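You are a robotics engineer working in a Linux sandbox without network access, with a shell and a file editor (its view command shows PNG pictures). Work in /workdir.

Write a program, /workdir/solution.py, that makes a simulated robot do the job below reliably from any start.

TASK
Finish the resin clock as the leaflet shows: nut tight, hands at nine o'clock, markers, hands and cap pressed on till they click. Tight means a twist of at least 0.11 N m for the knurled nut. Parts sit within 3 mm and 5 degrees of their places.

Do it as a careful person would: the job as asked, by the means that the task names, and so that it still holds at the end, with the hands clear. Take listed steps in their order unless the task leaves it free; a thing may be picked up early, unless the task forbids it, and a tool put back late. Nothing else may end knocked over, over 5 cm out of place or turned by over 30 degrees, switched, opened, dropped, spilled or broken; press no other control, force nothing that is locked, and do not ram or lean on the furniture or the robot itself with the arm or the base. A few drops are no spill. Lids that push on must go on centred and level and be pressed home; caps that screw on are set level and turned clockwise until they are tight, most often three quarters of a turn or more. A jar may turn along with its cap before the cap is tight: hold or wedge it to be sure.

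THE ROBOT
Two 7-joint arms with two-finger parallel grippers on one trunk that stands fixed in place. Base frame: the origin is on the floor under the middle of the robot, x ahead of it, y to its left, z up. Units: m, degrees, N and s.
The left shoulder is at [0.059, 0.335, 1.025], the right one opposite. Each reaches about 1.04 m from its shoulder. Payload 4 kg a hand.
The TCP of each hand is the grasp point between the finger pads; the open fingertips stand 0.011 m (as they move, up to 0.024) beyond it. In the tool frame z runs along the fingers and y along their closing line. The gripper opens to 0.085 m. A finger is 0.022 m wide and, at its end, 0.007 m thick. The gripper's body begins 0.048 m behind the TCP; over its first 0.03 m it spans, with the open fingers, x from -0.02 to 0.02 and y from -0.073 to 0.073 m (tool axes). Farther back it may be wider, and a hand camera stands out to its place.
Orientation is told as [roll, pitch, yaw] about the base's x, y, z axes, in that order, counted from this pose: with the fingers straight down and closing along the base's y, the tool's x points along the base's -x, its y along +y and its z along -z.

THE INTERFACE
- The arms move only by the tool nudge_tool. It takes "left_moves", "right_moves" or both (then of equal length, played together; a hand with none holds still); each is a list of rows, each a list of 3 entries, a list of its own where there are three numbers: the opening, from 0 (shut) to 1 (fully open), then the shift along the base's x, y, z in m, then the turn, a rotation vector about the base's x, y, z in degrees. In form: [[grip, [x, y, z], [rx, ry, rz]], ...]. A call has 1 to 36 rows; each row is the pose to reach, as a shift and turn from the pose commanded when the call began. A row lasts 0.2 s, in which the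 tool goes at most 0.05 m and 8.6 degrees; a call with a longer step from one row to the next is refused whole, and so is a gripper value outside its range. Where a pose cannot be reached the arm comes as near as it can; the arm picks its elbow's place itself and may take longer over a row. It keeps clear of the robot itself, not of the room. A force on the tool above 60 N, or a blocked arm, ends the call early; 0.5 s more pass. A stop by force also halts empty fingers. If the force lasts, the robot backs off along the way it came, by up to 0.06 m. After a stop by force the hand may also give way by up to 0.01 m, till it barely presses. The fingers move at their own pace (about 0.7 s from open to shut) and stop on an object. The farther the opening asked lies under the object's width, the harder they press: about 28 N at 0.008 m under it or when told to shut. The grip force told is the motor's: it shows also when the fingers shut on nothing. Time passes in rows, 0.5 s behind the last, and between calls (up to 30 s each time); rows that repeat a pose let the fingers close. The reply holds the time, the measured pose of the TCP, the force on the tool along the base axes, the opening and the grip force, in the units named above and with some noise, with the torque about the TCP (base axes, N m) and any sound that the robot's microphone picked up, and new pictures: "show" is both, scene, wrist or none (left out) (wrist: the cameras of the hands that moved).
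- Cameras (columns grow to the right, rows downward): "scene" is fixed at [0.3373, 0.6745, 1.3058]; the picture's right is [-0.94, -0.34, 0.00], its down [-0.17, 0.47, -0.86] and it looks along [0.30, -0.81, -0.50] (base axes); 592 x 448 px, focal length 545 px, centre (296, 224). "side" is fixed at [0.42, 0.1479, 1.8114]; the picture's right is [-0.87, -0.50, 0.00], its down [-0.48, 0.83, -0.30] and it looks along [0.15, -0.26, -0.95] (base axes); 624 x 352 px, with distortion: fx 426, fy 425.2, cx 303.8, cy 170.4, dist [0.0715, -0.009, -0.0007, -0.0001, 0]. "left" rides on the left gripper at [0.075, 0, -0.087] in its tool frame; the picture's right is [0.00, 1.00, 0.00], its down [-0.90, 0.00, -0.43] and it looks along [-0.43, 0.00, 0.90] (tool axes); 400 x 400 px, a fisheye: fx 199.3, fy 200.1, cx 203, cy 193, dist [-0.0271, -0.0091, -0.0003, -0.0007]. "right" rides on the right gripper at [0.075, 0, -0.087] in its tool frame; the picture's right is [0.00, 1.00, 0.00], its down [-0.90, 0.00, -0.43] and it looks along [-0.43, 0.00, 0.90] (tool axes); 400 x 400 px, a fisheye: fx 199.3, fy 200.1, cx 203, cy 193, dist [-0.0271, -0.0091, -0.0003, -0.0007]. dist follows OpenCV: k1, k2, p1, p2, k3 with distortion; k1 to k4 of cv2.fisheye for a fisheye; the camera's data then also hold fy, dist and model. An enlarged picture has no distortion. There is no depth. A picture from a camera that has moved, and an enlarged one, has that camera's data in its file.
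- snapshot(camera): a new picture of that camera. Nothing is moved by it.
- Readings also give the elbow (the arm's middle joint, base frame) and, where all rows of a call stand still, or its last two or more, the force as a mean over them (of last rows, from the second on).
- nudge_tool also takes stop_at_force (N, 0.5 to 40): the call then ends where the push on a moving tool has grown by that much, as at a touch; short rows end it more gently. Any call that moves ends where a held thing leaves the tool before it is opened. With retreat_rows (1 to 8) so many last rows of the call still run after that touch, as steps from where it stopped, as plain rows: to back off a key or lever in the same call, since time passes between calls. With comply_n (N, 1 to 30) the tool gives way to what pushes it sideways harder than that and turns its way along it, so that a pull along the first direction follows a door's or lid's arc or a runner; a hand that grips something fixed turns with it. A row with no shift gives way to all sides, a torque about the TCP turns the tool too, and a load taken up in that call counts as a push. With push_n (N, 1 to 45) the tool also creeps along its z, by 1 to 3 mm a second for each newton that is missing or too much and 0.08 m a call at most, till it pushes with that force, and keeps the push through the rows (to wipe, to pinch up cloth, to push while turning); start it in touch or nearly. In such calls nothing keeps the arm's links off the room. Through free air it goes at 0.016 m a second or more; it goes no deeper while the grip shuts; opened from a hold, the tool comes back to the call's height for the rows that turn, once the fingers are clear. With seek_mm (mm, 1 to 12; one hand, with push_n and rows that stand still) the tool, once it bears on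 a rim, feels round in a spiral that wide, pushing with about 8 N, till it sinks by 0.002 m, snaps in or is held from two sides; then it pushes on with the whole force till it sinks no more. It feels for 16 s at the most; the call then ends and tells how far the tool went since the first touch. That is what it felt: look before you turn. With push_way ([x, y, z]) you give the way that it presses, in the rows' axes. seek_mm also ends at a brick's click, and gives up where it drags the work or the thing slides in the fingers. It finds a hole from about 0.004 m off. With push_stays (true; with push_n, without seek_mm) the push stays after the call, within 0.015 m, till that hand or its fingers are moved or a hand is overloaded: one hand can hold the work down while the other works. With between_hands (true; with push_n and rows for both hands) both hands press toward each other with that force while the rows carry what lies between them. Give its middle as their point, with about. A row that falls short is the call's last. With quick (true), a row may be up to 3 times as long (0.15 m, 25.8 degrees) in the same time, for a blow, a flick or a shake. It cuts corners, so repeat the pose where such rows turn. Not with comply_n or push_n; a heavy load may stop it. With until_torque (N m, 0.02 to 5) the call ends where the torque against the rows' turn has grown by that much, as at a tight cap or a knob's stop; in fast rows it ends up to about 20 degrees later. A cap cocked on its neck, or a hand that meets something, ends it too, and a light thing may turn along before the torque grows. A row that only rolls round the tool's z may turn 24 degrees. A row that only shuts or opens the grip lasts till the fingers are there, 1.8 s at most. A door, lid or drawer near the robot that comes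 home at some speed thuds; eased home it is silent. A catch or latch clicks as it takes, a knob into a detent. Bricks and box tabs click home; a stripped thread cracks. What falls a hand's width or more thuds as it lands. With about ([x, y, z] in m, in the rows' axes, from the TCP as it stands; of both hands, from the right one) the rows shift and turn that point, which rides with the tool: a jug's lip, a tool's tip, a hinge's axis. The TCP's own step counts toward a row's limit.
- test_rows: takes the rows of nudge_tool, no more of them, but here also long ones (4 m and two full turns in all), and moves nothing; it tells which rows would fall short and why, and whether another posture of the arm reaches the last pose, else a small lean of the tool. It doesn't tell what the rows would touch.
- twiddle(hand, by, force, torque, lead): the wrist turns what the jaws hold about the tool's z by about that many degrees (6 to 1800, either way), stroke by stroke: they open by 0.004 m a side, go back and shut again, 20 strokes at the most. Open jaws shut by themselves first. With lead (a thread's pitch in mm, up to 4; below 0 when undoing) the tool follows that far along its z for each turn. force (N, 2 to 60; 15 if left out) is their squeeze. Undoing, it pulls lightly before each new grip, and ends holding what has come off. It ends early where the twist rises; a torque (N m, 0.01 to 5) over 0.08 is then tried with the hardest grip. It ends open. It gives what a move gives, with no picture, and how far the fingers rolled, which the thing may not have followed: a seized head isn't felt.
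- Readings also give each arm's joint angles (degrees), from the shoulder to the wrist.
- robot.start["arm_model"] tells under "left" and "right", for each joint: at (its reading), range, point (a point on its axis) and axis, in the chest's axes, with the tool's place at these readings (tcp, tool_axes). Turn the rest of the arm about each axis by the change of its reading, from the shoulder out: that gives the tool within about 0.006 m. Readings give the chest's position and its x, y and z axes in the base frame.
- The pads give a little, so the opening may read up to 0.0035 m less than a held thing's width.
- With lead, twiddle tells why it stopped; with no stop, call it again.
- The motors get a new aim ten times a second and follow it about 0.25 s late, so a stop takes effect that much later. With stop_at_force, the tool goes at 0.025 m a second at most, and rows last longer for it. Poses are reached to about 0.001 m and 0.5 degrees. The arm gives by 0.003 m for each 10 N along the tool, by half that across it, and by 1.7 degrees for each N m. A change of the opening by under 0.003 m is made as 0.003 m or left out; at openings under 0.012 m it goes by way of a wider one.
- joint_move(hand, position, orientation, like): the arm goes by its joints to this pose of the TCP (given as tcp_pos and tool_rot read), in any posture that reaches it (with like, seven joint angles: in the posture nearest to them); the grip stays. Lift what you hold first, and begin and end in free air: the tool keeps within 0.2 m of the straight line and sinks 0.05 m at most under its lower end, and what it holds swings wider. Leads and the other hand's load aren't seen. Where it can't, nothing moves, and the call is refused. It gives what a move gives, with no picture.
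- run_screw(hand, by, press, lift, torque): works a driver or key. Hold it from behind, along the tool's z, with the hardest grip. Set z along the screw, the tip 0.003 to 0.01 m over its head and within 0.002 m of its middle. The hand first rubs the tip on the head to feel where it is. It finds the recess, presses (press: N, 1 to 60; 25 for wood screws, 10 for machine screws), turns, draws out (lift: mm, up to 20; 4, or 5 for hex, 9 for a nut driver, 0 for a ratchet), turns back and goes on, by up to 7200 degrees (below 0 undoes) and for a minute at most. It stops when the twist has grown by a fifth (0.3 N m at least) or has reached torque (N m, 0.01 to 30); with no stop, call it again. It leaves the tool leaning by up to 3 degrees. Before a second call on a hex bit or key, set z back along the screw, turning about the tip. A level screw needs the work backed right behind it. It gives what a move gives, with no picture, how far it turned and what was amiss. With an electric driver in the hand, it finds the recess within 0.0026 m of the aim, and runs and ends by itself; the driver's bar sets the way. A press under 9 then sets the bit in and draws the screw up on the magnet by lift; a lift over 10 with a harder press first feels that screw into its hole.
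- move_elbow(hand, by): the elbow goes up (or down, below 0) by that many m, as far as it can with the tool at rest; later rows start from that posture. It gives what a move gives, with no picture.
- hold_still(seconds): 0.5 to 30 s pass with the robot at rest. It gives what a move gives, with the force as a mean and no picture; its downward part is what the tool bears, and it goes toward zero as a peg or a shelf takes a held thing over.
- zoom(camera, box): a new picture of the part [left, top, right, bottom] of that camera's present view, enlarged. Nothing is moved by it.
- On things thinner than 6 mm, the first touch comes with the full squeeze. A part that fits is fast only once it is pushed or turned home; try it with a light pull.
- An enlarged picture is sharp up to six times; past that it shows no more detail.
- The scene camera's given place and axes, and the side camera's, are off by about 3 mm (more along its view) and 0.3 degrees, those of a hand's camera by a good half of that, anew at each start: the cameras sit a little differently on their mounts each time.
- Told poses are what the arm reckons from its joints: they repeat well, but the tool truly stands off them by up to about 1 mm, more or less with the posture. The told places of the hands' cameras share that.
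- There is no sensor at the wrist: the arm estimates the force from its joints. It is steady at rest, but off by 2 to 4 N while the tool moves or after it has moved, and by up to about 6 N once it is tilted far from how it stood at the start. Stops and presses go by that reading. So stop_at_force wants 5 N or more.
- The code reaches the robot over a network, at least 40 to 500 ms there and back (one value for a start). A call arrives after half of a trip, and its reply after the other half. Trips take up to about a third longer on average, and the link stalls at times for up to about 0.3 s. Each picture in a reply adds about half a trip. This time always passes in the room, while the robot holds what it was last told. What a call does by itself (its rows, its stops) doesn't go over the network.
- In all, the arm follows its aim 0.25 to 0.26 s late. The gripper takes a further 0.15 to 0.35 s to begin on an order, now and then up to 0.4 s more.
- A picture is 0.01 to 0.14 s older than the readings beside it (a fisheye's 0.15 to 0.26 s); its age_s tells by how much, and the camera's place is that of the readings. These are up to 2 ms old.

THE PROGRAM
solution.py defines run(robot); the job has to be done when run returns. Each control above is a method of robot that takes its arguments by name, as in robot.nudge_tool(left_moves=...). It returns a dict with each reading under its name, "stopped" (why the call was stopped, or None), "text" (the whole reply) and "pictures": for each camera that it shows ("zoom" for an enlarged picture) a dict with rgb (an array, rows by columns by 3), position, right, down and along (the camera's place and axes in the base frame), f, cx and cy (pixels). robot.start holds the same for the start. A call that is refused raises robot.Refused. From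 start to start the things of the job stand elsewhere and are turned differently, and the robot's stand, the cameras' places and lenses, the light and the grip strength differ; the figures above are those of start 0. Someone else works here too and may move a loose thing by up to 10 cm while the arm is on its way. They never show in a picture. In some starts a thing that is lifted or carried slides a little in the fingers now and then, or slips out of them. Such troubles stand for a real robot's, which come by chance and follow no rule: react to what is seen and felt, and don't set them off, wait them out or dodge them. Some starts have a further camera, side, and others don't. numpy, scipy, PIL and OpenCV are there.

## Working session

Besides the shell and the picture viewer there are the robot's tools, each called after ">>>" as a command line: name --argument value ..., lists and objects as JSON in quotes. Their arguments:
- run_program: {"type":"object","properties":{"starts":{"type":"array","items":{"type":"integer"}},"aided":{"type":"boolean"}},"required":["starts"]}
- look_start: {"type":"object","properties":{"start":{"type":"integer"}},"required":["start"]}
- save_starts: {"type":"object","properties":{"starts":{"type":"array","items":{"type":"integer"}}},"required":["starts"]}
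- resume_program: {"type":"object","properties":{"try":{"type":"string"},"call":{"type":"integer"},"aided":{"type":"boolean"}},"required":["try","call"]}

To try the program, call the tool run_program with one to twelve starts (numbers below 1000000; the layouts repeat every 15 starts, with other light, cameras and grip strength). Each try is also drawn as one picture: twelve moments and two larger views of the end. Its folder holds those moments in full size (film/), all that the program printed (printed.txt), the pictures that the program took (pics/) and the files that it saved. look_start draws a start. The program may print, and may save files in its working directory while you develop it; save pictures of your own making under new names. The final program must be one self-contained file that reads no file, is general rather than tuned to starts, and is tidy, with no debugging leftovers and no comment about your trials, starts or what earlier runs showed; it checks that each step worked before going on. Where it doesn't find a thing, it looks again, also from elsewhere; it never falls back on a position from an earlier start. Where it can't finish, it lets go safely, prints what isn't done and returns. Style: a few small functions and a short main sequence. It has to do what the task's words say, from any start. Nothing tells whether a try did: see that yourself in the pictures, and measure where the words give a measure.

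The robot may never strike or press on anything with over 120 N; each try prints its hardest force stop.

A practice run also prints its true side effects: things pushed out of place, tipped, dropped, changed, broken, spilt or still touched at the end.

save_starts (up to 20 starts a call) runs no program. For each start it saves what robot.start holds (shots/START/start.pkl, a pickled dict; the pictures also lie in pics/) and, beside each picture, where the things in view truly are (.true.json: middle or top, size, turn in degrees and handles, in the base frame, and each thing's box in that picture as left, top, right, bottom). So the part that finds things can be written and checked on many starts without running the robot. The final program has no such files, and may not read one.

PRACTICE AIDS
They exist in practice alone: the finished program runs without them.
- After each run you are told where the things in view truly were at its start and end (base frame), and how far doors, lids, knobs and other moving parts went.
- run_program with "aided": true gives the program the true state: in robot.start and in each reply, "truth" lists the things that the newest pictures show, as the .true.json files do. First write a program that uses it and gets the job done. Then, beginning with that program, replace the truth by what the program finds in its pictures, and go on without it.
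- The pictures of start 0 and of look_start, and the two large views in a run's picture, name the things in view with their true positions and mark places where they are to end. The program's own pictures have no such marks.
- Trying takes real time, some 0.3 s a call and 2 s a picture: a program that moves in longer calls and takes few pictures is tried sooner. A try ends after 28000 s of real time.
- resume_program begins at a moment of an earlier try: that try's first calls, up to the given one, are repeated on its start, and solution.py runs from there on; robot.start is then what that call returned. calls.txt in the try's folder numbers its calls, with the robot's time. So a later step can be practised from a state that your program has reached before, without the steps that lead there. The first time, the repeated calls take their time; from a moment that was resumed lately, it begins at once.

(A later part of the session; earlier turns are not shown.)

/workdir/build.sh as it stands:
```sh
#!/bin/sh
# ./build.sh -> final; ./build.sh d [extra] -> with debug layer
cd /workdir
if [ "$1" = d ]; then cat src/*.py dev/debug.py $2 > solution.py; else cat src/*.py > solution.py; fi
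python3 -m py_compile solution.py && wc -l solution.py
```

>>> run_program --starts '[221,215,208,36]' --aided true

```text
start 221: the program ran to its end; ended at 6900 s after 3423 calls; force stops 0; side effects: none; picture: runs/048_start221/film.png
truly, at the start (base frame, m): centre disc middle [0.785, 0.08, 0.762], turned -90.0 degrees; brass washer middle [0.785, 0.15, 0.761], turned -90.0 degrees; brass marker middle [0.589, -0.567, 0.75], turned -117.0 degrees; brass marker middle [0.63, -0.435, 0.766], turned -90.0 degrees; brass marker middle [0.583, -0.395, 0.762], turned 111.0 degrees; brass marker middle [0.554, -0.299, 0.762], turned -50.0 degrees; white marker middle [0.695, 0.075, 0.765], turned -90.0 degrees; white marker middle [0.695, 0.125, 0.765], turned -90.0 degrees; white marker middle [0.695, 0.175, 0.765], turned -90.0 degrees; white marker middle [0.657, 0.316, 0.749], turned 148.0 degrees; white marker middle [0.594, 0.074, 0.759], turned 160.0 degrees; white marker middle [0.534, 0.113, 0.747], turned -83.0 degrees; white marker middle [0.54, 0.191, 0.749], turned 53.0 degrees; white marker middle [0.654, 0.193, 0.759], turned 19.0 degrees; knurled nut middle [0.736, 0.213, 0.756], turned -151.0 degrees; hour hand middle [0.705, -0.374, 0.763], turned 90.0 degrees
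truly, at the end (base frame, m): centre disc middle [0.729, -0.13, 0.776], turned -107.0 degrees; brass washer middle [0.73, -0.13, 0.78], turned -126.0 degrees; brass marker middle [0.622, -0.13, 0.776], turned -107.0 degrees; brass marker middle [0.838, -0.13, 0.776], turned -65.0 degrees; brass marker middle [0.73, -0.238, 0.776], turned 126.0 degrees; brass marker middle [0.73, -0.022, 0.776], turned 108.0 degrees; white marker middle [0.824, -0.184, 0.775], turned 89.0 degrees; white marker middle [0.784, -0.036, 0.775], turned 173.0 degrees; white marker middle [0.676, -0.036, 0.775], turned -110.0 degrees; white marker middle [0.637, -0.184, 0.775], turned 88.0 degrees; white marker middle [0.676, -0.223, 0.775], turned -91.0 degrees; white marker middle [0.784, -0.223, 0.775], turned 109.0 degrees; white marker middle [0.636, -0.076, 0.775], turned 141.0 degrees; white marker middle [0.823, -0.076, 0.775], turned 133.0 degrees; knurled nut middle [0.73, -0.13, 0.785], turned 159.0 degrees; hour hand middle [0.73, -0.108, 0.793], turned -90.0 degrees

start 215: the program ran to its end; ended at 1059 s after 533 calls; force stops 0; side effects: none; picture: runs/048_start215/film.png
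truly, at the start (base frame, m): centre disc middle [0.785, 0.13, 0.762], turned -90.0 degrees; brass washer middle [0.785, 0.2, 0.761], turned -90.0 degrees; brass marker middle [0.563, -0.498, 0.75], turned -176.0 degrees; brass marker middle [0.653, -0.383, 0.762], turned -170.0 degrees; brass marker middle [0.604, -0.277, 0.762], turned 83.0 degrees; brass marker middle [0.531, -0.239, 0.75], turned -135.0 degrees; white marker middle [0.695, 0.125, 0.765], turned -90.0 degrees; white marker middle [0.695, 0.175, 0.765], turned -90.0 degrees; white marker middle [0.749, 0.242, 0.759], turned 2.0 degrees; white marker middle [0.759, 0.305, 0.759], turned 101.0 degrees; white marker middle [0.572, 0.128, 0.759], turned -66.0 degrees; white marker middle [0.592, 0.194, 0.759], turned -117.0 degrees; white marker middle [0.66, 0.24, 0.759], turned 0.0 degrees; white marker middle [0.61, 0.345, 0.749], turned -24.0 degrees; knurled nut middle [0.751, 0.39, 0.744], turned 20.0 degrees; hour hand middle [0.705, -0.324, 0.763], turned 90.0 degrees
truly, at the end (base frame, m): centre disc middle [0.785, 0.13, 0.762], turned -90.0 degrees; brass washer middle [0.785, 0.2, 0.761], turned -90.0 degrees; brass marker middle [0.674, -0.001, 0.794], turned -59.0 degrees; brass marker middle [0.838, -0.08, 0.776], turned -152.0 degrees; brass marker middle [0.73, -0.188, 0.776], turned 93.0 degrees; brass marker middle [0.73, 0.028, 0.776], turned 113.0 degrees; white marker middle [0.801, -0.082, 0.781], turned 60.0 degrees; white marker middle [0.752, -0.149, 0.781], turned 62.0 degrees; white marker middle [0.749, 0.239, 0.759], turned -82.0 degrees; white marker middle [0.762, 0.305, 0.759], turned 16.0 degrees; white marker middle [0.778, -0.061, 0.781], turned 38.0 degrees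; white marker middle [0.595, 0.192, 0.759], turned -33.0 degrees; white marker middle [0.66, 0.237, 0.759], turned -84.0 degrees; white marker middle [0.61, 0.345, 0.749], turned -24.0 degrees; knurled nut middle [0.77, 0.022, 0.778], turned 61.0 degrees; hour hand middle [0.705, -0.324, 0.763], turned 90.0 degrees

start 208: the program ran to its end; ended at 3188 s after 1650 calls; force stops 0; side effects: none; picture: runs/048_start208/film.png
truly, at the start (base frame, m): 
truly, at the end (base frame, m): centre disc middle [0.73, -0.131, 0.776], turned -108.0 degrees; brass washer middle [0.731, -0.13, 0.78], turned -128.0 degrees; brass marker middle [0.839, -0.13, 0.776], turned 85.0 degrees; brass marker middle [0.73, -0.022, 0.776], turned -68.0 degrees; brass marker middle [0.731, -0.238, 0.776], turned 6.0 degrees; brass marker middle [0.623, -0.13, 0.776], turned 0.0 degrees; white marker middle [0.677, -0.224, 0.775], turned -80.0 degrees; white marker middle [0.785, -0.037, 0.775], turned 95.0 degrees; white marker middle [0.785, -0.224, 0.775], turned -61.0 degrees; white marker middle [0.637, -0.076, 0.775], turned 75.0 degrees; white marker middle [0.824, -0.184, 0.775], turned -142.0 degrees; white marker middle [0.677, -0.037, 0.775], turned 58.0 degrees; white marker middle [0.637, -0.184, 0.776], turned 94.0 degrees; white marker middle [0.824, -0.076, 0.775], turned 99.0 degrees; knurled nut middle [0.731, -0.13, 0.785], turned 125.0 degrees; hour hand middle [0.73, -0.108, 0.793], turned -89.0 degrees

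start 36: the program ran to its end; ended at 1932 s after 926 calls; force stops 0; side effects: bc mark6 on the floor; picture: runs/048_start36/film.png
truly, at the start (base frame, m): centre disc middle [0.785, 0.03, 0.762], turned -90.0 degrees; brass washer middle [0.785, 0.1, 0.761], turned -90.0 degrees; brass marker middle [0.56, -0.548, 0.762], turned -132.0 degrees; brass marker middle [0.573, -0.503, 0.762], turned 175.0 degrees; brass marker middle [0.557, -0.431, 0.762], turned -110.0 degrees; brass marker middle [0.568, -0.309, 0.762], turned 61.0 degrees; white marker middle [0.695, 0.025, 0.765], turned -90.0 degrees; white marker middle [0.673, 0.063, 0.759], turned 98.0 degrees; white marker middle [0.665, 0.122, 0.759], turned -61.0 degrees; white marker middle [0.695, 0.175, 0.765], turned -90.0 degrees; white marker middle [0.535, -0.044, 0.749], turned -102.0 degrees; white marker middle [0.656, 0.04, 0.759], turned -69.0 degrees; white marker middle [0.604, 0.113, 0.759], turned -94.0 degrees; white marker middle [0.58, 0.203, 0.759], turned 100.0 degrees; knurled nut middle [0.757, 0.196, 0.756], turned -159.0 degrees; hour hand middle [0.705, -0.424, 0.763], turned 90.0 degrees
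truly, at the end (base frame, m): centre disc middle [0.785, 0.03, 0.762], turned -90.0 degrees; brass washer middle [0.785, 0.1, 0.761], turned -90.0 degrees; brass marker middle [0.838, -0.18, 0.776], turned -98.0 degrees; brass marker middle [0.73, -0.288, 0.776], turned 172.0 degrees; brass marker middle [0.245, -0.839, 0.01], turned 142.0 degrees; brass marker middle [0.73, -0.072, 0.776], turned 137.0 degrees; white marker middle [0.768, -0.159, 0.781], turned -126.0 degrees; white marker middle [0.673, 0.063, 0.759], turned 98.0 degrees; white marker middle [0.665, 0.122, 0.759], turned -61.0 degrees; white marker middle [0.695, 0.175, 0.765], turned -90.0 degrees; white marker middle [0.76, -0.258, 0.781], turned -82.0 degrees; white marker middle [0.656, 0.04, 0.759], turned -69.0 degrees; white marker middle [0.605, 0.113, 0.759], turned -94.0 degrees; white marker middle [0.58, 0.203, 0.759], turned 100.0 degrees; knurled nut middle [0.836, 0.136, 0.756], turned -163.0 degrees; hour hand middle [0.705, -0.424, 0.763], turned 90.0 degrees
```

```bash
cd /workdir; for s in 215 36 208 221; do echo "=== $s"; grep -E "scattered|after search|!!|CRASH|real |Error|Unfinished" runs/048_start$s/log.txt | cut -c1-170 | tail -28; done
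```

```text
=== 215
233/437 scattered [[ 776.9  -60.7  773.8]
263/502 after search missing []
533/1059 CRASH Traceback (most recent call last):
    raise Unfinished('no %s was found' % kind)
<run_path>.Unfinished: no brass marker was found
533/1059 real 1084 s, cpu 151, rss 318
=== 36
207/406 !! the nut has moved
221/437 scattered [[ 728.8 -265.1  773.6]
246/496 after search missing ['brass marker', 'nut']
261/522 !! brass marker: the brass marker has slid too far in the fingers; trying again
319/648 !! brass marker: the brass marker has slid too far in the fingers; trying again
380/778 !! brass marker: the brass marker has slid too far in the fingers; trying again
441/905 !! brass marker: the brass marker has slid too far in the fingers; trying again
504/1037 !! brass marker: the brass marker has slid too far in the fingers; trying again
567/1176 !! brass marker: the brass marker has slid too far in the fingers; trying again
629/1304 !! brass marker: the brass marker has slid too far in the fingers; trying again
926/1931 CRASH Traceback (most recent call last):
    raise Unfinished('no %s was found' % kind)
<run_path>.Unfinished: no brass marker was found
926/1931 real 1826 s, cpu 272, rss 317
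=== 208
237/432 scattered [[ 761.3 -183.6  773.9]
265/486 after search missing []
296/544 !! brass marker: the brass marker has slid too far in the fingers; trying again
720/1358 !! white marker: the white marker has slid too far in the fingers; trying again
799/1497 !! white marker: the white marker has slid too far in the fingers; trying again
893/1665 !! white marker: the white marker has slid too far in the fingers; trying again
1130/2106 !! white marker: the white marker has slid too far in the fingers; trying again
1281/2366 !! white marker: the white marker could not be brought into a pose to be taken; trying again
1389/2554 !! white marker: the white marker could not be brought into a pose to be taken; trying again
1405/2584 !! white marker: the fingers hold 0 mm instead of 4; trying again
1650/3188 real 3874 s, cpu 242, rss 324
=== 221
216/385 !! the nut has moved
230/416 scattered [[ 734.1 -210.3  773.7]
263/486 after search missing ['nut']
534/1001 !! white marker: the white marker has moved; trying again
787/1581 !! white marker: the fingers met something on their way to the white marker; trying again
860/1742 !! white marker: the fingers met something on their way to the white marker; trying again
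955/1955 !! white marker: the fingers met something on their way to the white marker; trying again
1062/2194 !! white marker: the fingers met something on their way to the white marker; trying again
1158/2388 !! white marker: the fingers hold 0 mm instead of 4; trying again
1323/2696 !! white marker: the white marker could not be brought into a pose to be taken; trying again
1515/3070 !! white marker: the fingers met something on their way to the white marker; trying again
1651/3324 !! white marker: the white marker could not be brought into a pose to be taken; trying again
1791/3554 !! white marker: the white marker does not go on; trying again
1908/3775 !! white marker: the fingers met something on their way to the white marker; trying again
1971/3890 !! white marker: the fingers met something on their way to the white marker; trying again
2021/3992 !! white marker: the fingers hold 0 mm instead of 4; trying again
2151/4247 !! white marker: the white marker could not be brought into a pose to be taken; trying again
2273/4492 !! white marker: the white marker could not be brought into a pose to be taken; trying again
2555/5016 !! white marker: the white marker could not be brought into a pose to be taken; trying again
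2670/5236 !! white marker: the white marker could not be brought into a pose to be taken; trying again
2957/5850 !! white marker: stopped in row 3 (right hand): the held thing left the tool; the commanded pose is now the measured one; trying again
3274/6614 !! cap: the cap could not be brought into a pose to be taken; trying again
3382/6835 !! cap: the cap could not be brought into a pose to be taken; trying again
3423/6900 real 7393 s, cpu 1159, rss 320
```

```bash
cd /workdir; awk -F/ '$1>=221 && $1<=330' runs/048_start36/log.txt | cut -c1-190 | head -70; echo ======; awk -F/ '$1>=225 && $1<=420' runs/048_start215/log.txt | cut -c1-190 | head -70
```

```text
221/437 scattered [[ 728.8 -265.1  773.6]
221/437 take_stock 0.06 missing ['brass marker', 'white marker', 'nut', 'cap']
222/440 go_home right [ 5.0 13.7 22.8 90.9 -5.2 76.4 18.5]
230/458 identify [ 764.0 -157.9] white marker [ 768.4 -161.2  780.3]L143/t91 m0.74 truth: err[-0.9 -1.2 -0.8] tilt92
234/465 identify [ 739.7 -265.0] white marker [ 736.5 -263.5  784.2]D m0.67 truth: err[-0.5 -1.5 -0.4] tilt180
234/465 identify LEAN [ 739.7 -265.0] white marker [ 736.5 -263.5  784.2]D m0.60 truth: err[-0.6 -1.5 -0.5] tilt180
238/477 identify [ 635.5 -142.3] cap [ 635.2 -142.7  774.1]U m0.76 truth:none
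241/486 stock done; missing ['brass marker', 'nut']
241/486 take_stock 0.06 missing ['brass marker', 'nut']
246/496 stock done; missing ['brass marker', 'nut']
246/496 after search missing ['brass marker', 'nut']
246/496 == step brass marker 1
246/496 pick right brass marker [ 555.8 -431.6  759.0]U m0.81 twist -0 lean 15 open 30 rise -2.5 
249/501   relocate brass marker [ 556.0 -431.8  758.9]U m0.81 shift [ 0.1 -0.2 -0.1] turn 0.0 truth: err[-1.0 -0.8 -1.1] tilt0
252/507   take right off [ 1.0 -0.1 -1.0] w19.6 F [ 0.8 -0.6  0.6]
256/514   seat [ 729.3 -288.9  773.6] shift [ 0.5 -0.7  0.0] m0.93
261/522 !! brass marker: the brass marker has slid too far in the fingers; trying again
261/522 put_down right
272/545 identify [ 635.0 -141.6] cap [ 635.2 -142.7  774.1]U m0.60 truth:brass marker err[  0.2  -0.7 -14.9] tilt0 BAD
274/551 dial now [ 729.0 -180.3  773.6] yaw -0.1 seen m0.69 [ 728.4 -181.0  773.6] yaw 0.0
278/558 identify [ 635.2 -142.7] cap [ 635.0 -142.9  774.4]U m0.60 truth:brass marker err[ -0.0  -0.9 -14.6] tilt0 BAD
278/558 identify LEAN [ 635.2 -142.7] cap [ 635.0 -143.1  774.4]U m0.56 truth:brass marker err[ -0.1  -0.8 -14.6] tilt0 BAD
278/558 take_stock 0.09 missing ['brass marker', 'nut']
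286/581 identify [ 582.0 -180.6] brass marker [ 578.6 -181.2  763.6]D m0.75 truth: err[-1.4 -1.2 -0.4] tilt180
290/588 identify [726.9 -99.8] None truth:none
294/597 identify [ 708.3 -252.4] None truth:none
294/597 stock done; missing ['brass marker', 'nut']
294/597 take_stock 0.06 missing ['brass marker', 'nut']
299/611 stock done; missing ['brass marker', 'nut']
299/611 take_stock 0.06 missing ['brass marker', 'nut']
304/621 stock done; missing ['brass marker', 'nut']
304/621 pick right brass marker [ 571.7 -503.4  759.5]U m0.73 twist 0 lean 15 open 30 rise -2.5 
307/626   relocate brass marker [ 571.9 -503.6  759.3]U m0.80 shift [ 0.2 -0.2 -0.1] turn 0.0 truth: err[-1.1 -0.6 -0.7] tilt0
310/632   take right off [ 0.4 -0.1 -0.7] w19.6 F [0.2 0.2 0.2]
314/639   seat [ 729.3 -289.0  773.6] shift [ 0.4 -0.8  0.0] m0.94
319/648 !! brass marker: the brass marker has slid too far in the fingers; trying again
319/648 put_down right
323/659     ~ nudge_tool heard: thud, thud
329/670 identify [ 635.0 -141.6] brass marker [ 634.5 -142.3  780.9]U m0.75 truth: err[-0.5 -1.3 -1.1] tilt0
======
225/418   relocate cap [ 844.9 -308.4  753.0]U m0.85 shift [-0.6 -0.1 -0.0] turn 0.0 truth:none
228/425   take right off [ 0.3 -0.2  0.0] w14.1 F [-4.0  0.1 -1.0]
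233/437 scattered [[ 776.9  -60.7  773.8]
233/437 take_stock 0.06 missing ['brass marker', 'white marker', 'nut', 'cap']
241/455 identify [ 747.9 -146.2] white marker [ 753.6 -148.8  781.7]L149/t91 m0.78 truth: err[0.2 1.0 0.7] tilt92
245/461 identify [796.5 -80.0] white marker [801.9 -82.2 781.2]L150/t91 m0.76 truth: err[-0.5  0.6  0.2] tilt92
249/468 identify [ 645.7 -146.2] brass marker [ 652.3 -149.0  784.2]L-165/t90 m0.64 truth: err[0.4 0.4 0.2] tilt92
249/468 identify LEAN [ 645.7 -146.2] brass marker [ 652.3 -149.0  784.3]L-164/t91 m0.58 truth: err[0.4 0.5 0.3] tilt92
253/483 identify [782.9 -62.5] white marker [777.1 -59.3 781.8]L-47/t91 m0.77 truth: err[0.2 0.5 0.8] tilt92
254/488 go_home right [-20.0  13.2  -8.7  90.8   2.1  76.2  11.1]
259/496 identify [674.9  -0.2] cap [674.5   1.6 774.5]U m0.82 truth:none
263/502 identify [763.4  12.5] nut [769.3  21.9 773.9]U m0.71 truth: err[ 0.3 -0.1 -0.1] tilt0
263/502 identify LEAN [763.4  12.5] nut [769.2  21.9 773.9]U m0.65 truth: err[ 0.3 -0.1 -0.1] tilt0
263/502 stock done; missing []
263/502 take_stock 0.06 missing []
263/502 stock done; missing []
263/502 after search missing []
263/502 == step brass marker 1
263/502 pick right brass marker [ 652.3 -149.0  784.2]L-165/t90 m0.64 twist -2 lean 0 open 18 rise -2.0 
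267/513   relocate brass marker [ 652.3 -149.3  784.2]L-166/t90 m0.78 shift [-0.0 -0.2 -0.1] turn 1.1 truth: err[0.4 0.2 0.2] tilt92
270/519   take right off [ 0.4  0.4 -0.8] w8.1 F [-2.8 -0.1  0.0]
270/519 hand_over from right load axis [-1.0 -0.0  0.0]
275/532   relocate brass marker [659.7 -80.1 819.6]L86/t46 m0.86 shift [-0.6 -0.6  0.0] turn 2.4 truth: err[-0.2 -0.7 -0.0] tilt47
278/538   take left off [0.6 0.3 0.2] w19.6 F [0.5 0.1 0.1]
281/546 go_home right [-21.6  13.3 -10.7  90.8   2.6  76.2  10.5]
285/552   seat [729.7  28.0 773.9] shift [-0.9 -1.0  0.0] m0.88
291/562   gauge [-0.0  0.0 -1.6]
291/562   relocate brass marker [709.8  38.1 794.6]U m0.76 shift [-0.0  0.0 -0.1] turn 0.4 truth: err[-0.2  0.1 -0.4] tilt2
295/568   mate tries 1 at [-0.0  0.1  5.5] lean 18
296/570     ~ nudge_tool heard: snap
304/585   press 26 excess -0.1 clicked
304/585 == step brass marker 2
305/586 pick right brass marker [ 604.4 -276.5  760.0]U m0.82 twist -5 lean 36 open 30 rise -2.5 
306/591 go_home left [-0.4 12.9 16.4 91.4 -3.8 76.2 17.5]
310/597   relocate brass marker [ 604.6 -276.4  760.0]U m0.86 shift [ 0.2  0.1 -0.1] turn 0.0 truth: err[ 0.6  0.6 -0.0] tilt0
313/603   take right off [-0.2 -0.3  0.0] w19.6 F [-2.4 -1.0 -0.6]
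317/609   seat [ 730.3 -187.6  773.8] shift [-0.1 -0.6  0.0] m0.81
323/619   gauge [-0.0  0.0 -0.4]
323/619   relocate brass marker [ 708.7 -192.7  795.8]U m0.79 shift [ 0.0 -0.4 -0.1] turn 0.8 truth: err[-0.3  0.3 -0.2] tilt2
327/625   mate tries 1 at [ 0.4 -0.5  5.2] lean 36
334/638     ~ nudge_tool heard: snap
336/641   press 26 excess 0.3 clicked
336/641 == step brass marker 3
337/642 pick right brass marker [ 653.3 -382.7  760.1]U m0.84 twist 5 lean 21 open 30 rise -2.5 
340/647   relocate brass marker [ 653.5 -382.7  760.0]U m0.89 shift [ 0.1 -0.0 -0.1] turn 0.0 truth: err[0.5 0.3 0.0] tilt0
343/653   take right off [ 0.3  0.1 -0.3] w19.6 F [-2.0 -0.8 -2.5]
347/660   seat [837.7 -79.9 773.8] shift [-0.7 -0.8  0.0] m0.49
353/671   gauge [-0.0 -0.0 -0.5]
353/671   relocate brass marker [817.9 -85.6 796.1]U m0.74 shift [-0.1 -0.1 -0.0] turn 0.9 truth: err[-0.1  0.4  0.1] tilt1
357/677   mate tries 1 at [ 0.5 -0.1  5.6] lean 20
364/690     ~ nudge_tool heard: snap
366/693   press 26 excess 0.2 clicked
366/693 == step brass marker 4
367/694 pick right brass marker [ 563.9 -495.6  749.9]L-90/t91 m0.72 twist -72 lean 0 open 28 rough 
370/701   relocate brass marker [ 563.8 -495.6  749.8]L-90/t91 m0.80 shift [-0.1 -0.0 -0.2] turn 0.1 truth: err[ 0.8  0.4 -0.3] tilt92
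373/707   take right off [ 0.1 -0.7  0.1] w19.6 F [-1.9 -0.3 -1.4]
373/707 put_down right
385/731 identify [674.3   1.4] cap [674.6   1.8 774.7]U m0.60 truth:brass marker err[  0.6   2.8 -14.3] tilt92 BAD
385/731 take_stock 0.11 missing ['brass marker']
394/750 identify [821.8 -24.7] None truth:none
399/765 identify [732.5   2.2] None truth:none
404/779 identify [799.5 -20.1] white marker [791.1 -36.1 780.7]L61/t90 m0.51 truth:none
412/793 identify [ 730.7 -163.3] None truth:none
416/800 identify [ 781.9 -173.5] None truth:none
```

```bash
cd /workdir; grep -E "^[0-9]+/[0-9]+ (pick|drag|put_down|!!|==|hand_over|  gauge)" runs/048_start221/log.txt | awk -F/ '$1>=534 && $1<=1330' | cut -c1-150 | head -70; echo; grep -E "^[0-9]+/[0-9]+ (pick|drag|put_down|!!|==|hand_over|  gauge)" runs/048_start208/log.txt | awk -F/ '$1>=680 && $1<=1140' | cut -c1-150 | head -40
```

```text
534/1001 !! white marker: the white marker has moved; trying again
567/1058 pick right white marker [ 714.2 -201.2  781.1]L158/t91 m0.77 twist -34 lean 0 open 22 rough 
573/1070 put_down right
675/1307 pick right white marker [ 767.9 -110.4  781.0]L156/t91 m0.76 twist 139 lean -10 open 22 rough 
683/1332 put_down right
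780/1561 pick right white marker [692.3 -45.2 781.3]L-9/t91 m0.73 twist -34 lean 0 open 16 rise -23.9 
787/1581 !! white marker: the fingers met something on their way to the white marker; trying again
854/1733 pick right white marker [692.4 -45.2 781.2]L-8/t90 m0.71 twist -33 lean 0 open 16 rise -24.0 
860/1742 !! white marker: the fingers met something on their way to the white marker; trying again
948/1937 pick right white marker [692.2 -44.9 781.4]L-9/t91 m0.72 twist -33 lean 0 open 22 rough 
955/1955 !! white marker: the fingers met something on their way to the white marker; trying again
1039/2141 pick right white marker [692.2 -45.0 781.2]L-9/t91 m0.73 twist 57 lean 0 open 27 rough 
1046/2162 put_down right
1056/2179 pick right white marker [686.6 -33.1 780.9]L26/t90 m0.72 twist 1 lean 0 open 16 rise -24.0 
1062/2194 !! white marker: the fingers met something on their way to the white marker; trying again
1104/2284 pick right white marker [686.7 -33.2 781.1]L27/t91 m0.74 twist 91 lean 0 open 27 rough 
1110/2301 put_down right
1120/2317 pick right white marker [686.1 -33.3 781.0]L27/t91 m0.74 twist 91 lean 0 open 27 rough 
1126/2330 put_down right
1136/2346 pick right white marker [686.7 -32.0 781.1]L26/t91 m0.74 twist -89 lean 20 open 27 rough 
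1142/2360 put_down right
1152/2376 pick right white marker [686.3 -33.1 780.9]L26/t91 m0.72 twist -29 lean 0 open 26 rough 
1158/2388 !! white marker: the fingers hold 0 mm instead of 4; trying again
1180/2432 pick right white marker [653.2 -53.6 780.9]L-38/t91 m0.80 twist -64 lean 0 open 16 rise -23.9 
1186/2445 hand_over from right load axis [ 1.0 -0.0  0.0]
1208/2488   gauge [-0.0  0.0 -1.3]
1221/2509 == step white marker 2
1222/2510 pick right white marker [ 793.2 -129.2  781.2]L159/t90 m0.76 twist -37 lean 10 open 22 rough 
1230/2527 put_down right
1240/2546 pick right white marker [694.6 -38.0 780.9]L85/t90 m0.77 twist -30 lean 0 open 27 rough 
1246/2556 put_down right
1256/2573 pick right white marker [687.0 -35.6 784.2]L38/t116 m0.61 twist -27 lean 40 open 27 rough 
1262/2587 put_down right
1274/2608 pick right white marker [686.5 -32.8 785.1]L17/t120 m0.67 twist -8 lean 0 open 18 rough 
1280/2620 put_down right
1290/2634 pick right white marker [698.2 -28.0 784.8]D m0.73 twist -36 lean 0 open 22 rough 
1296/2645 put_down right
1306/2663 pick right white marker [686.3 -34.5 785.1]L31/t123 m0.63 twist -44 lean 0 open 23 rough 
1312/2676 put_down right
1323/2696 !! white marker: the white marker could not be brought into a pose to be taken; trying again

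690/1292 == step white marker 1
691/1293 pick right white marker [ 726.3 -202.9  781.2]L-126/t91 m0.77 twist -138 lean 0 open 16 rise -23.9 
699/1313 hand_over from right load axis [ 1.0 -0.0  0.0]
720/1358 !! white marker: the white marker has slid too far in the fingers; trying again
720/1358 put_down left
742/1396 pick right white marker [ 641.8 -164.1  782.0]U m0.82 twist -5 lean 15 open 24 rise -2.5 
758/1422   gauge [ 0.0  0.0 -0.3]
771/1444 == step white marker 2
772/1445 pick right white marker [ 760.1 -182.7  780.4]L-36/t91 m0.75 twist -49 lean 0 open 16 rise -23.9 
778/1455 hand_over from right load axis [ 1.0 -0.0  0.0]
799/1497 !! white marker: the white marker has slid too far in the fingers; trying again
799/1497 put_down left
821/1535 pick right white marker [ 641.5 -164.1  782.1]U m0.83 twist -5 lean 15 open 24 rise -2.5 
837/1561   gauge [-0.0 -0.0 -0.2]
850/1582 == step white marker 3
851/1584 pick right white marker [ 763.5 -111.5  781.0]L146/t90 m0.77 twist 128 lean -10 open 22 rough 
857/1596 put_down right
867/1614 pick right white marker [ 641.1 -165.6  781.0]L17/t92 m0.82 twist 1 lean 0 open 16 rise -23.8 
873/1625 hand_over from right load axis [ 1.0 -0.0  0.0]
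893/1665 !! white marker: the white marker has slid too far in the fingers; trying again
893/1665 put_down left
915/1702 pick right white marker [ 641.2 -163.9  782.2]U m0.84 twist -5 lean 15 open 24 rise -2.5 
929/1725   gauge [-0.0 -0.0 -0.4]
942/1746 == step white marker 4
943/1747 pick left white marker [584.8 261.6 758.7]L-152/t91 m0.81 twist 35 lean 0 open 16 rise -1.9 
950/1760 hand_over from left load axis [-1.0 -0.0  0.0]
970/1800   gauge [0.0 0.0 0.1]
983/1822 == step white marker 5
984/1823 pick left white marker [580.1 171.3 758.9]L-96/t91 m0.75 twist -80 lean 0 open 16 rise -23.9 
992/1840 hand_over from left load axis [ 1.0 -0.0  0.0]
1013/1881   gauge [0.0 0.0 0.6]
1026/1902 == step white marker 6
1027/1903 pick left white marker [734.2 144.8 758.3]L-143/t91 m0.78 twist -128 lean 0 open 16 rise -23.9 
1035/1921 hand_over from left load axis [1.0 0.0 0.0]
1055/1960   gauge [0.0 0.0 0.9]
1068/1982 == step white marker 7
1069/1983 pick left white marker [670.3 232.1 758.6]L-56/t90 m0.79 twist 24 lean 0 open 29 rough 
1077/2000 put_down left
1088/2023 pick right white marker [ 651.2 -153.6  781.2]L-71/t91 m0.82 twist -107 lean 0 open 25 rough 
1094/2037 put_down right
```

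```bash
cd /workdir; ./build.sh; python3 -m pyflakes solution.py 2>&1 | head; awk 'length>120' solution.py; grep -n -i -E "debug|truth|open\(|pickle|start [0-9]" solution.py; cp solution.py /workdir/dev/final_v1.py
```

```text
1715 solution.py
python3.13: No module named pyflakes
```

>>> run_program --starts '[224,225,226,227,228,229]'

```text
start 224: the program ran to its end; ended at 1506 s after 797 calls; force stops 0; side effects: none; picture: runs/049_start224/film.png
truly, at the start (base frame, m): centre disc middle [0.785, 0.23, 0.762], turned -90.0 degrees; brass washer middle [0.785, 0.3, 0.761], turned -90.0 degrees; brass marker middle [0.581, -0.376, 0.762], turned 81.0 degrees; brass marker middle [0.556, -0.305, 0.762], turned -159.0 degrees; brass marker middle [0.606, -0.252, 0.762], turned 6.0 degrees; brass marker middle [0.575, -0.197, 0.762], turned -169.0 degrees; white marker middle [0.695, 0.225, 0.765], turned -90.0 degrees; white marker middle [0.695, 0.275, 0.765], turned -90.0 degrees; white marker middle [0.695, 0.325, 0.765], turned -90.0 degrees; white marker middle [0.671, 0.392, 0.759], turned -117.0 degrees; white marker middle [0.536, 0.164, 0.747], turned -173.0 degrees; white marker middle [0.579, 0.304, 0.759], turned -57.0 degrees; white marker middle [0.63, 0.325, 0.765], turned -90.0 degrees; white marker middle [0.616, 0.446, 0.749], turned 49.0 degrees; knurled nut middle [0.734, 0.344, 0.756], turned -39.0 degrees; hour hand middle [0.705, -0.224, 0.763], turned 90.0 degrees
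truly, at the end (base frame, m): centre disc middle [0.731, 0.02, 0.776], turned -107.0 degrees; brass washer middle [0.731, 0.019, 0.78], turned -134.0 degrees; brass marker middle [0.622, 0.02, 0.776], turned 117.0 degrees; brass marker middle [0.731, -0.088, 0.776], turned -142.0 degrees; brass marker middle [0.73, 0.128, 0.776], turned 42.0 degrees; brass marker middle [0.838, 0.02, 0.776], turned -161.0 degrees; white marker middle [0.637, 0.074, 0.775], turned -105.0 degrees; white marker middle [0.676, 0.113, 0.775], turned -104.0 degrees; white marker middle [0.824, 0.074, 0.775], turned -108.0 degrees; white marker middle [0.637, -0.034, 0.775], turned 138.0 degrees; white marker middle [0.824, -0.034, 0.775], turned -118.0 degrees; white marker middle [0.785, -0.074, 0.775], turned 120.0 degrees; white marker middle [0.784, 0.113, 0.775], turned -106.0 degrees; white marker middle [0.677, -0.074, 0.775], turned -78.0 degrees; knurled nut middle [0.73, 0.02, 0.785], turned -81.0 degrees; hour hand middle [0.731, 0.042, 0.793], turned -92.0 degrees
The clock is finished.

start 225: the program ran to its end; ended at 1783 s after 824 calls; force stops 0; side effects: none; picture: runs/049_start225/film.png
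truly, at the start (base frame, m): centre disc middle [0.785, 0.08, 0.762], turned -90.0 degrees; brass washer middle [0.785, 0.15, 0.761], turned -90.0 degrees; brass marker middle [0.626, -0.579, 0.75], turned 168.0 degrees; brass marker middle [0.599, -0.509, 0.762], turned -171.0 degrees; brass marker middle [0.527, -0.411, 0.75], turned 78.0 degrees; brass marker middle [0.603, -0.321, 0.762], turned 97.0 degrees; white marker middle [0.695, 0.075, 0.765], turned -90.0 degrees; white marker middle [0.695, 0.125, 0.765], turned -90.0 degrees; white marker middle [0.741, 0.158, 0.759], turned 72.0 degrees; white marker middle [0.664, 0.213, 0.759], turned 54.0 degrees; white marker middle [0.557, 0.07, 0.759], turned 84.0 degrees; white marker middle [0.555, 0.103, 0.759], turned -16.0 degrees; white marker middle [0.606, 0.18, 0.759], turned 42.0 degrees; white marker middle [0.59, 0.243, 0.759], turned 70.0 degrees; knurled nut middle [0.769, 0.28, 0.75], turned -3.0 degrees; hour hand middle [0.705, -0.374, 0.763], turned 90.0 degrees
truly, at the end (base frame, m): centre disc middle [0.731, -0.13, 0.776], turned -107.0 degrees; brass washer middle [0.731, -0.13, 0.78], turned -126.0 degrees; brass marker middle [0.622, -0.13, 0.776], turned -149.0 degrees; brass marker middle [0.838, -0.13, 0.776], turned -163.0 degrees; brass marker middle [0.73, -0.022, 0.776], turned 52.0 degrees; brass marker middle [0.73, -0.238, 0.776], turned 104.0 degrees; white marker middle [0.637, -0.076, 0.775], turned -103.0 degrees; white marker middle [0.676, -0.036, 0.775], turned -103.0 degrees; white marker middle [0.637, -0.184, 0.775], turned 101.0 degrees; white marker middle [0.784, -0.036, 0.775], turned 113.0 degrees; white marker middle [0.824, -0.184, 0.775], turned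 115.0 degrees; white marker middle [0.676, -0.223, 0.775], turned 111.0 degrees; white marker middle [0.824, -0.076, 0.775], turned 98.0 degrees; white marker middle [0.784, -0.223, 0.775], turned 87.0 degrees; knurled nut middle [0.73, -0.13, 0.785], turned -180.0 degrees; hour hand middle [0.73, -0.108, 0.793], turned -89.0 degrees
The clock is finished.

start 226: the program ran to its end; ended at 2007 s after 882 calls; force stops 0; side effects: none; picture: runs/049_start226/film.png
truly, at the start (base frame, m): centre disc middle [0.785, 0.08, 0.762], turned -90.0 degrees; brass washer middle [0.785, 0.15, 0.761], turned -90.0 degrees; brass marker middle [0.641, -0.553, 0.75], turned 177.0 degrees; brass marker middle [0.589, -0.451, 0.762], turned 115.0 degrees; brass marker middle [0.562, -0.379, 0.762], turned -127.0 degrees; brass marker middle [0.563, -0.319, 0.762], turned 143.0 degrees; white marker middle [0.695, 0.075, 0.765], turned -90.0 degrees; white marker middle [0.716, 0.109, 0.759], turned 68.0 degrees; white marker middle [0.747, 0.159, 0.759], turned -8.0 degrees; white marker middle [0.723, 0.236, 0.759], turned -154.0 degrees; white marker middle [0.65, 0.051, 0.759], turned 63.0 degrees; white marker middle [0.583, 0.093, 0.759], turned 23.0 degrees; white marker middle [0.657, 0.193, 0.759], turned -137.0 degrees; white marker middle [0.63, 0.225, 0.765], turned -90.0 degrees; knurled nut middle [0.765, 0.212, 0.756], turned 146.0 degrees; hour hand middle [0.705, -0.374, 0.763], turned 90.0 degrees
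truly, at the end (base frame, m): centre disc middle [0.731, -0.13, 0.776], turned -107.0 degrees; brass washer middle [0.731, -0.13, 0.78], turned -127.0 degrees; brass marker middle [0.623, -0.13, 0.776], turned -104.0 degrees; brass marker middle [0.839, -0.129, 0.776], turned 142.0 degrees; brass marker middle [0.731, -0.238, 0.776], turned -114.0 degrees; brass marker middle [0.73, -0.022, 0.776], turned -108.0 degrees; white marker middle [0.637, -0.076, 0.775], turned -103.0 degrees; white marker middle [0.784, -0.036, 0.775], turned 129.0 degrees; white marker middle [0.824, -0.075, 0.775], turned 81.0 degrees; white marker middle [0.677, -0.223, 0.775], turned 73.0 degrees; white marker middle [0.824, -0.183, 0.775], turned 122.0 degrees; white marker middle [0.785, -0.223, 0.775], turned 121.0 degrees; white marker middle [0.637, -0.184, 0.775], turned 75.0 degrees; white marker middle [0.676, -0.036, 0.775], turned -110.0 degrees; knurled nut middle [0.731, -0.13, 0.785], turned 106.0 degrees; hour hand middle [0.73, -0.108, 0.793], turned -89.0 degrees
brass marker: the brass marker has moved; trying again
The clock is finished.

start 227: the program ran to its end; ended at 1584 s after 839 calls; force stops 0; side effects: none; picture: runs/049_start227/film.png
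truly, at the start (base frame, m): centre disc middle [0.785, 0.08, 0.762], turned -90.0 degrees; brass washer middle [0.785, 0.15, 0.761], turned -90.0 degrees; brass marker middle [0.591, -0.491, 0.762], turned 67.0 degrees; brass marker middle [0.578, -0.441, 0.762], turned -34.0 degrees; brass marker middle [0.506, -0.368, 0.75], turned 167.0 degrees; brass marker middle [0.575, -0.325, 0.762], turned -131.0 degrees; white marker middle [0.695, 0.075, 0.765], turned -90.0 degrees; white marker middle [0.722, 0.145, 0.759], turned 170.0 degrees; white marker middle [0.695, 0.175, 0.765], turned -90.0 degrees; white marker middle [0.661, 0.284, 0.749], turned -40.0 degrees; white marker middle [0.584, 0.058, 0.759], turned -162.0 degrees; white marker middle [0.562, 0.115, 0.759], turned 155.0 degrees; white marker middle [0.63, 0.175, 0.765], turned -90.0 degrees; white marker middle [0.574, 0.295, 0.747], turned 129.0 degrees; knurled nut middle [0.745, 0.193, 0.756], turned 90.0 degrees; hour hand middle [0.705, -0.374, 0.763], turned 90.0 degrees
truly, at the end (base frame, m): centre disc middle [0.731, -0.13, 0.776], turned -107.0 degrees; brass washer middle [0.731, -0.13, 0.78], turned -126.0 degrees; brass marker middle [0.838, -0.13, 0.776], turned 97.0 degrees; brass marker middle [0.731, -0.238, 0.776], turned -14.0 degrees; brass marker middle [0.73, -0.022, 0.776], turned 133.0 degrees; brass marker middle [0.622, -0.13, 0.776], turned 37.0 degrees; white marker middle [0.784, -0.036, 0.775], turned -95.0 degrees; white marker middle [0.824, -0.076, 0.775], turned 137.0 degrees; white marker middle [0.637, -0.076, 0.775], turned -112.0 degrees; white marker middle [0.637, -0.184, 0.775], turned 46.0 degrees; white marker middle [0.677, -0.223, 0.775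], turned 72.0 degrees; white marker middle [0.824, -0.184, 0.775], turned 132.0 degrees; white marker middle [0.676, -0.036, 0.775], turned -106.0 degrees; white marker middle [0.785, -0.223, 0.775], turned -96.0 degrees; knurled nut middle [0.73, -0.13, 0.785], turned 51.0 degrees; hour hand middle [0.73, -0.108, 0.793], turned -89.0 degrees
brass marker: the brass marker has moved; trying again
The clock is finished.

start 228: the program ran to its end; ended at 1888 s after 741 calls; force stops 0; side effects: none; picture: runs/049_start228/film.png
truly, at the start (base frame, m): centre disc middle [0.785, 0.23, 0.762], turned -90.0 degrees; brass washer middle [0.785, 0.3, 0.761], turned -90.0 degrees; brass marker middle [0.655, -0.402, 0.75], turned -29.0 degrees; brass marker middle [0.589, -0.351, 0.762], turned -151.0 degrees; brass marker middle [0.601, -0.237, 0.762], turned 92.0 degrees; brass marker middle [0.574, -0.148, 0.762], turned -21.0 degrees; white marker middle [0.695, 0.225, 0.765], turned -90.0 degrees; white marker middle [0.695, 0.275, 0.765], turned -90.0 degrees; white marker middle [0.737, 0.294, 0.759], turned -168.0 degrees; white marker middle [0.654, 0.431, 0.747], turned 46.0 degrees; white marker middle [0.536, 0.235, 0.749], turned 99.0 degrees; white marker middle [0.591, 0.258, 0.759], turned -52.0 degrees; white marker middle [0.564, 0.302, 0.759], turned -54.0 degrees; white marker middle [0.606, 0.398, 0.759], turned -102.0 degrees; knurled nut middle [0.789, 0.443, 0.744], turned 14.0 degrees; hour hand middle [0.705, -0.224, 0.763], turned 90.0 degrees
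truly, at the end (base frame, m): centre disc middle [0.729, 0.02, 0.776], turned -105.0 degrees; brass washer middle [0.729, 0.02, 0.78], turned -119.0 degrees; brass marker middle [0.837, 0.02, 0.776], turned 57.0 degrees; brass marker middle [0.729, -0.088, 0.776], turned -129.0 degrees; brass marker middle [0.73, 0.128, 0.776], turned 80.0 degrees; brass marker middle [0.621, 0.02, 0.776], turned -9.0 degrees; white marker middle [0.823, 0.074, 0.775], turned -99.0 degrees; white marker middle [0.784, 0.113, 0.775], turned -103.0 degrees; white marker middle [0.636, 0.074, 0.775], turned 100.0 degrees; white marker middle [0.636, -0.034, 0.775], turned 42.0 degrees; white marker middle [0.676, 0.114, 0.775], turned 73.0 degrees; white marker middle [0.823, -0.034, 0.775], turned 92.0 degrees; white marker middle [0.783, -0.074, 0.775], turned 87.0 degrees; white marker middle [0.675, -0.073, 0.775], turned 93.0 degrees; knurled nut middle [0.729, 0.02, 0.785], turned 148.0 degrees; hour hand middle [0.705, -0.224, 0.763], turned 90.0 degrees
brass marker: stopped in row 10 (right hand): the held thing left the tool; the commanded pose is now the measured one; trying again
Stopped: the nut is not tight. Not done: nut, hour hand, minute hand, cap, time check.

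start 229: the program ran to its end; ended at 1949 s after 910 calls; force stops 0; side effects: none; picture: runs/049_start229/film.png
truly, at the start (base frame, m): centre disc middle [0.785, 0.13, 0.762], turned -90.0 degrees; brass washer middle [0.785, 0.2, 0.761], turned -90.0 degrees; brass marker middle [0.533, -0.396, 0.75], turned 91.0 degrees; brass marker middle [0.582, -0.363, 0.762], turned -108.0 degrees; brass marker middle [0.568, -0.306, 0.762], turned -17.0 degrees; brass marker middle [0.655, -0.256, 0.762], turned 67.0 degrees; white marker middle [0.695, 0.125, 0.765], turned -90.0 degrees; white marker middle [0.721, 0.171, 0.759], turned -63.0 degrees; white marker middle [0.695, 0.225, 0.765], turned -90.0 degrees; white marker middle [0.725, 0.278, 0.759], turned 57.0 degrees; white marker middle [0.665, 0.091, 0.759], turned 31.0 degrees; white marker middle [0.542, 0.137, 0.749], turned -69.0 degrees; white marker middle [0.584, 0.204, 0.759], turned 8.0 degrees; white marker middle [0.598, 0.241, 0.759], turned -22.0 degrees; knurled nut middle [0.785, 0.265, 0.756], turned -90.0 degrees; hour hand middle [0.705, -0.324, 0.763], turned 90.0 degrees
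truly, at the end (base frame, m): centre disc middle [0.731, -0.08, 0.776], turned -104.0 degrees; brass washer middle [0.731, -0.08, 0.78], turned -104.0 degrees; brass marker middle [0.731, 0.028, 0.776], turned -50.0 degrees; brass marker middle [0.839, -0.08, 0.776], turned -86.0 degrees; brass marker middle [0.731, -0.188, 0.776], turned -8.0 degrees; brass marker middle [0.623, -0.08, 0.776], turned 85.0 degrees; white marker middle [0.677, 0.014, 0.775], turned -99.0 degrees; white marker middle [0.637, -0.026, 0.775], turned 136.0 degrees; white marker middle [0.785, 0.014, 0.775], turned -104.0 degrees; white marker middle [0.637, -0.134, 0.775], turned 121.0 degrees; white marker middle [0.677, -0.173, 0.775], turned 111.0 degrees; white marker middle [0.824, -0.026, 0.775], turned -170.0 degrees; white marker middle [0.824, -0.134, 0.775], turned 94.0 degrees; white marker middle [0.785, -0.173, 0.775], turned 0.0 degrees; knurled nut middle [0.731, -0.08, 0.785], turned -132.0 degrees; hour hand middle [0.73, -0.058, 0.793], turned -89.0 degrees
white marker: the white marker has moved; trying again
minute hand: stopped in row 10 (right hand): the held thing left the tool; the commanded pose is now the measured one; trying again
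The clock is finished.
```

```bash
cd /workdir; grep -n -B3 -A1 twiddle runs/049_start228/calls.txt | cut -c1-420 | tail -42; for s in 224 225 226 227 229; do echo == $s; grep twiddle runs/049_start$s/calls.txt | cut -c1-200; done
```

```text
713-713 1281.2 s nudge_tool
714-714 1281.4 s zoom
715-715 1283.0 s nudge_tool
716:716 1344.8 s twiddle
717-717 1350.3 s nudge_tool
718:718 1413.0 s twiddle
719-719 1418.6 s nudge_tool
720:720 1488.0 s twiddle
721-721 1493.2 s nudge_tool
722:722 1575.6 s twiddle
723-723 1579.1 s nudge_tool
724:724 1645.1 s twiddle
725-725 1649.5 s nudge_tool
726:726 1734.6 s twiddle
727-727 1738.1 s nudge_tool
728:728 1789.7 s twiddle
729-729 1791.8 s nudge_tool
730:730 1868.9 s twiddle
731-731 1870.2 s nudge_tool
== 224
675 1170.9 s twiddle
677 1238.0 s twiddle
679 1287.0 s twiddle
681 1302.0 s twiddle
683 1316.3 s twiddle
== 225
714 1448.9 s twiddle
716 1516.4 s twiddle
718 1563.2 s twiddle
720 1576.7 s twiddle
722 1591.9 s twiddle
== 226
759 1636.2 s twiddle
761 1704.3 s twiddle
763 1751.7 s twiddle
765 1766.4 s twiddle
767 1781.3 s twiddle
== 227
728 1278.6 s twiddle
730 1346.2 s twiddle
732 1392.7 s twiddle
734 1405.2 s twiddle
736 1418.2 s twiddle
== 229
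729 1478.6 s twiddle
731 1546.3 s twiddle
733 1594.2 s twiddle
735 1607.3 s twiddle
737 1621.4 s twiddle
```

```bash
cd /workdir; for r in 045_start212 045_start213 045_start214 046_start218 046_start219 046_start220 046_start222 046_start223 048_start208; do echo == $r; grep -A6 "~ twiddle" runs/$r/log.txt | grep -E "twiddle|press" | cut -c1-260; done | head -70
```

```text
== 045_start212
692/1259     ~ twiddle fingers rolled: 880.0 | strokes: 6
694/1326     ~ twiddle fingers rolled: 880.0 | strokes: 6
696/1374     ~ twiddle fingers rolled: 425.0 | strokes: 5 | stopped: the twist at the wrist rose to the torque asked for
698/1387     ~ twiddle fingers rolled: 2.0 | strokes: 2 | stopped: the twist at the wrist rose to the torque asked for
700/1400     ~ twiddle fingers rolled: 2.0 | strokes: 2 | stopped: the twist at the wrist rose to the torque asked for
706/1410   press 0 excess 0.3 
== 045_start213
712/1397     ~ twiddle fingers rolled: 880.0 | strokes: 6
714/1465     ~ twiddle fingers rolled: 880.0 | strokes: 6
716/1513     ~ twiddle fingers rolled: 430.0 | strokes: 5 | stopped: the twist at the wrist rose to the torque asked for
718/1527     ~ twiddle fingers rolled: 11.0 | strokes: 2 | stopped: the twist at the wrist rose to the torque asked for
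720/1540     ~ twiddle fingers rolled: 2.0 | strokes: 2 | stopped: the twist at the wrist rose to the torque asked for
726/1551   press 0 excess 0.1 
== 045_start214
741/1306     ~ twiddle fingers rolled: 880.0 | strokes: 6
743/1373     ~ twiddle fingers rolled: 880.0 | strokes: 6
745/1422     ~ twiddle fingers rolled: 426.0 | strokes: 5 | stopped: the twist at the wrist rose to the torque asked for
747/1436     ~ twiddle fingers rolled: 2.0 | strokes: 2 | stopped: the twist at the wrist rose to the torque asked for
749/1449     ~ twiddle fingers rolled: 2.0 | strokes: 2 | stopped: the twist at the wrist rose to the torque asked for
755/1458   press 0 excess 0.1 
== 046_start218
715/1234     ~ twiddle fingers rolled: 880.0 | strokes: 6
717/1302     ~ twiddle fingers rolled: 880.0 | strokes: 6
719/1349     ~ twiddle fingers rolled: 405.0 | strokes: 5 | stopped: the twist at the wrist rose to the torque asked for
721/1362     ~ twiddle fingers rolled: 1.0 | strokes: 2 | stopped: the twist at the wrist rose to the torque asked for
723/1375     ~ twiddle fingers rolled: 2.0 | strokes: 2 | stopped: the twist at the wrist rose to the torque asked for
729/1383   press 0 excess 0.2 
== 046_start219
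683/1321     ~ twiddle fingers rolled: 880.0 | strokes: 6
685/1388     ~ twiddle fingers rolled: 880.0 | strokes: 6
687/1438     ~ twiddle fingers rolled: 432.0 | strokes: 5 | stopped: the twist at the wrist rose to the torque asked for
689/1452     ~ twiddle fingers rolled: 11.0 | strokes: 2 | stopped: the twist at the wrist rose to the torque asked for
691/1465     ~ twiddle fingers rolled: 11.0 | strokes: 2 | stopped: the twist at the wrist rose to the torque asked for
697/1475   press 0 excess 0.3 
== 046_start220
728/1383     ~ twiddle fingers rolled: 880.0 | strokes: 6
730/1450     ~ twiddle fingers rolled: 880.0 | strokes: 6
732/1499     ~ twiddle fingers rolled: 426.0 | strokes: 5 | stopped: the twist at the wrist rose to the torque asked for
734/1513     ~ twiddle fingers rolled: 1.0 | strokes: 2 | stopped: the twist at the wrist rose to the torque asked for
736/1526     ~ twiddle fingers rolled: 2.0 | strokes: 2 | stopped: the twist at the wrist rose to the torque asked for
742/1536   press 0 excess 0.2 
== 046_start222
696/1183     ~ twiddle fingers rolled: 880.0 | strokes: 6
698/1250     ~ twiddle fingers rolled: 880.0 | strokes: 6
700/1296     ~ twiddle fingers rolled: 379.0 | strokes: 5 | stopped: the twist at the wrist rose to the torque asked for
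702/1309     ~ twiddle fingers rolled: 2.0 | strokes: 2 | stopped: the twist at the wrist rose to the torque asked for
704/1322     ~ twiddle fingers rolled: 2.0 | strokes: 2 | stopped: the twist at the wrist rose to the torque asked for
710/1332   press 0 excess 0.2 
== 046_start223
944/1984     ~ twiddle fingers rolled: 880.0 | strokes: 6
946/2052     ~ twiddle fingers rolled: 880.0 | strokes: 6
948/2107     ~ twiddle fingers rolled: 405.0 | strokes: 6 | stopped: the twist at the wrist rose to the torque asked for
950/2122     ~ twiddle fingers rolled: 36.0 | strokes: 2 | stopped: the twist at the wrist rose to the torque asked for
952/2136     ~ twiddle fingers rolled: 2.0 | strokes: 2 | stopped: the twist at the wrist rose to the torque asked for
958/2147   press 0 excess 0.3 
== 048_start208
1539/2874     ~ twiddle fingers rolled: 880.0 | strokes: 6
1541/2941     ~ twiddle fingers rolled: 880.0 | strokes: 6
1543/2989     ~ twiddle fingers rolled: 433.0 | strokes: 5 | stopped: the twist at the wrist rose to the torque asked for
1545/3003     ~ twiddle fingers rolled: 2.0 | strokes: 2 | stopped: the twist at the wrist rose to the torque asked for
1547/3016     ~ twiddle fingers rolled: 1.0 | strokes: 2 | stopped: the twist at the wrist rose to the torque asked for
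1553/3025   press 0 excess 0.3 
```

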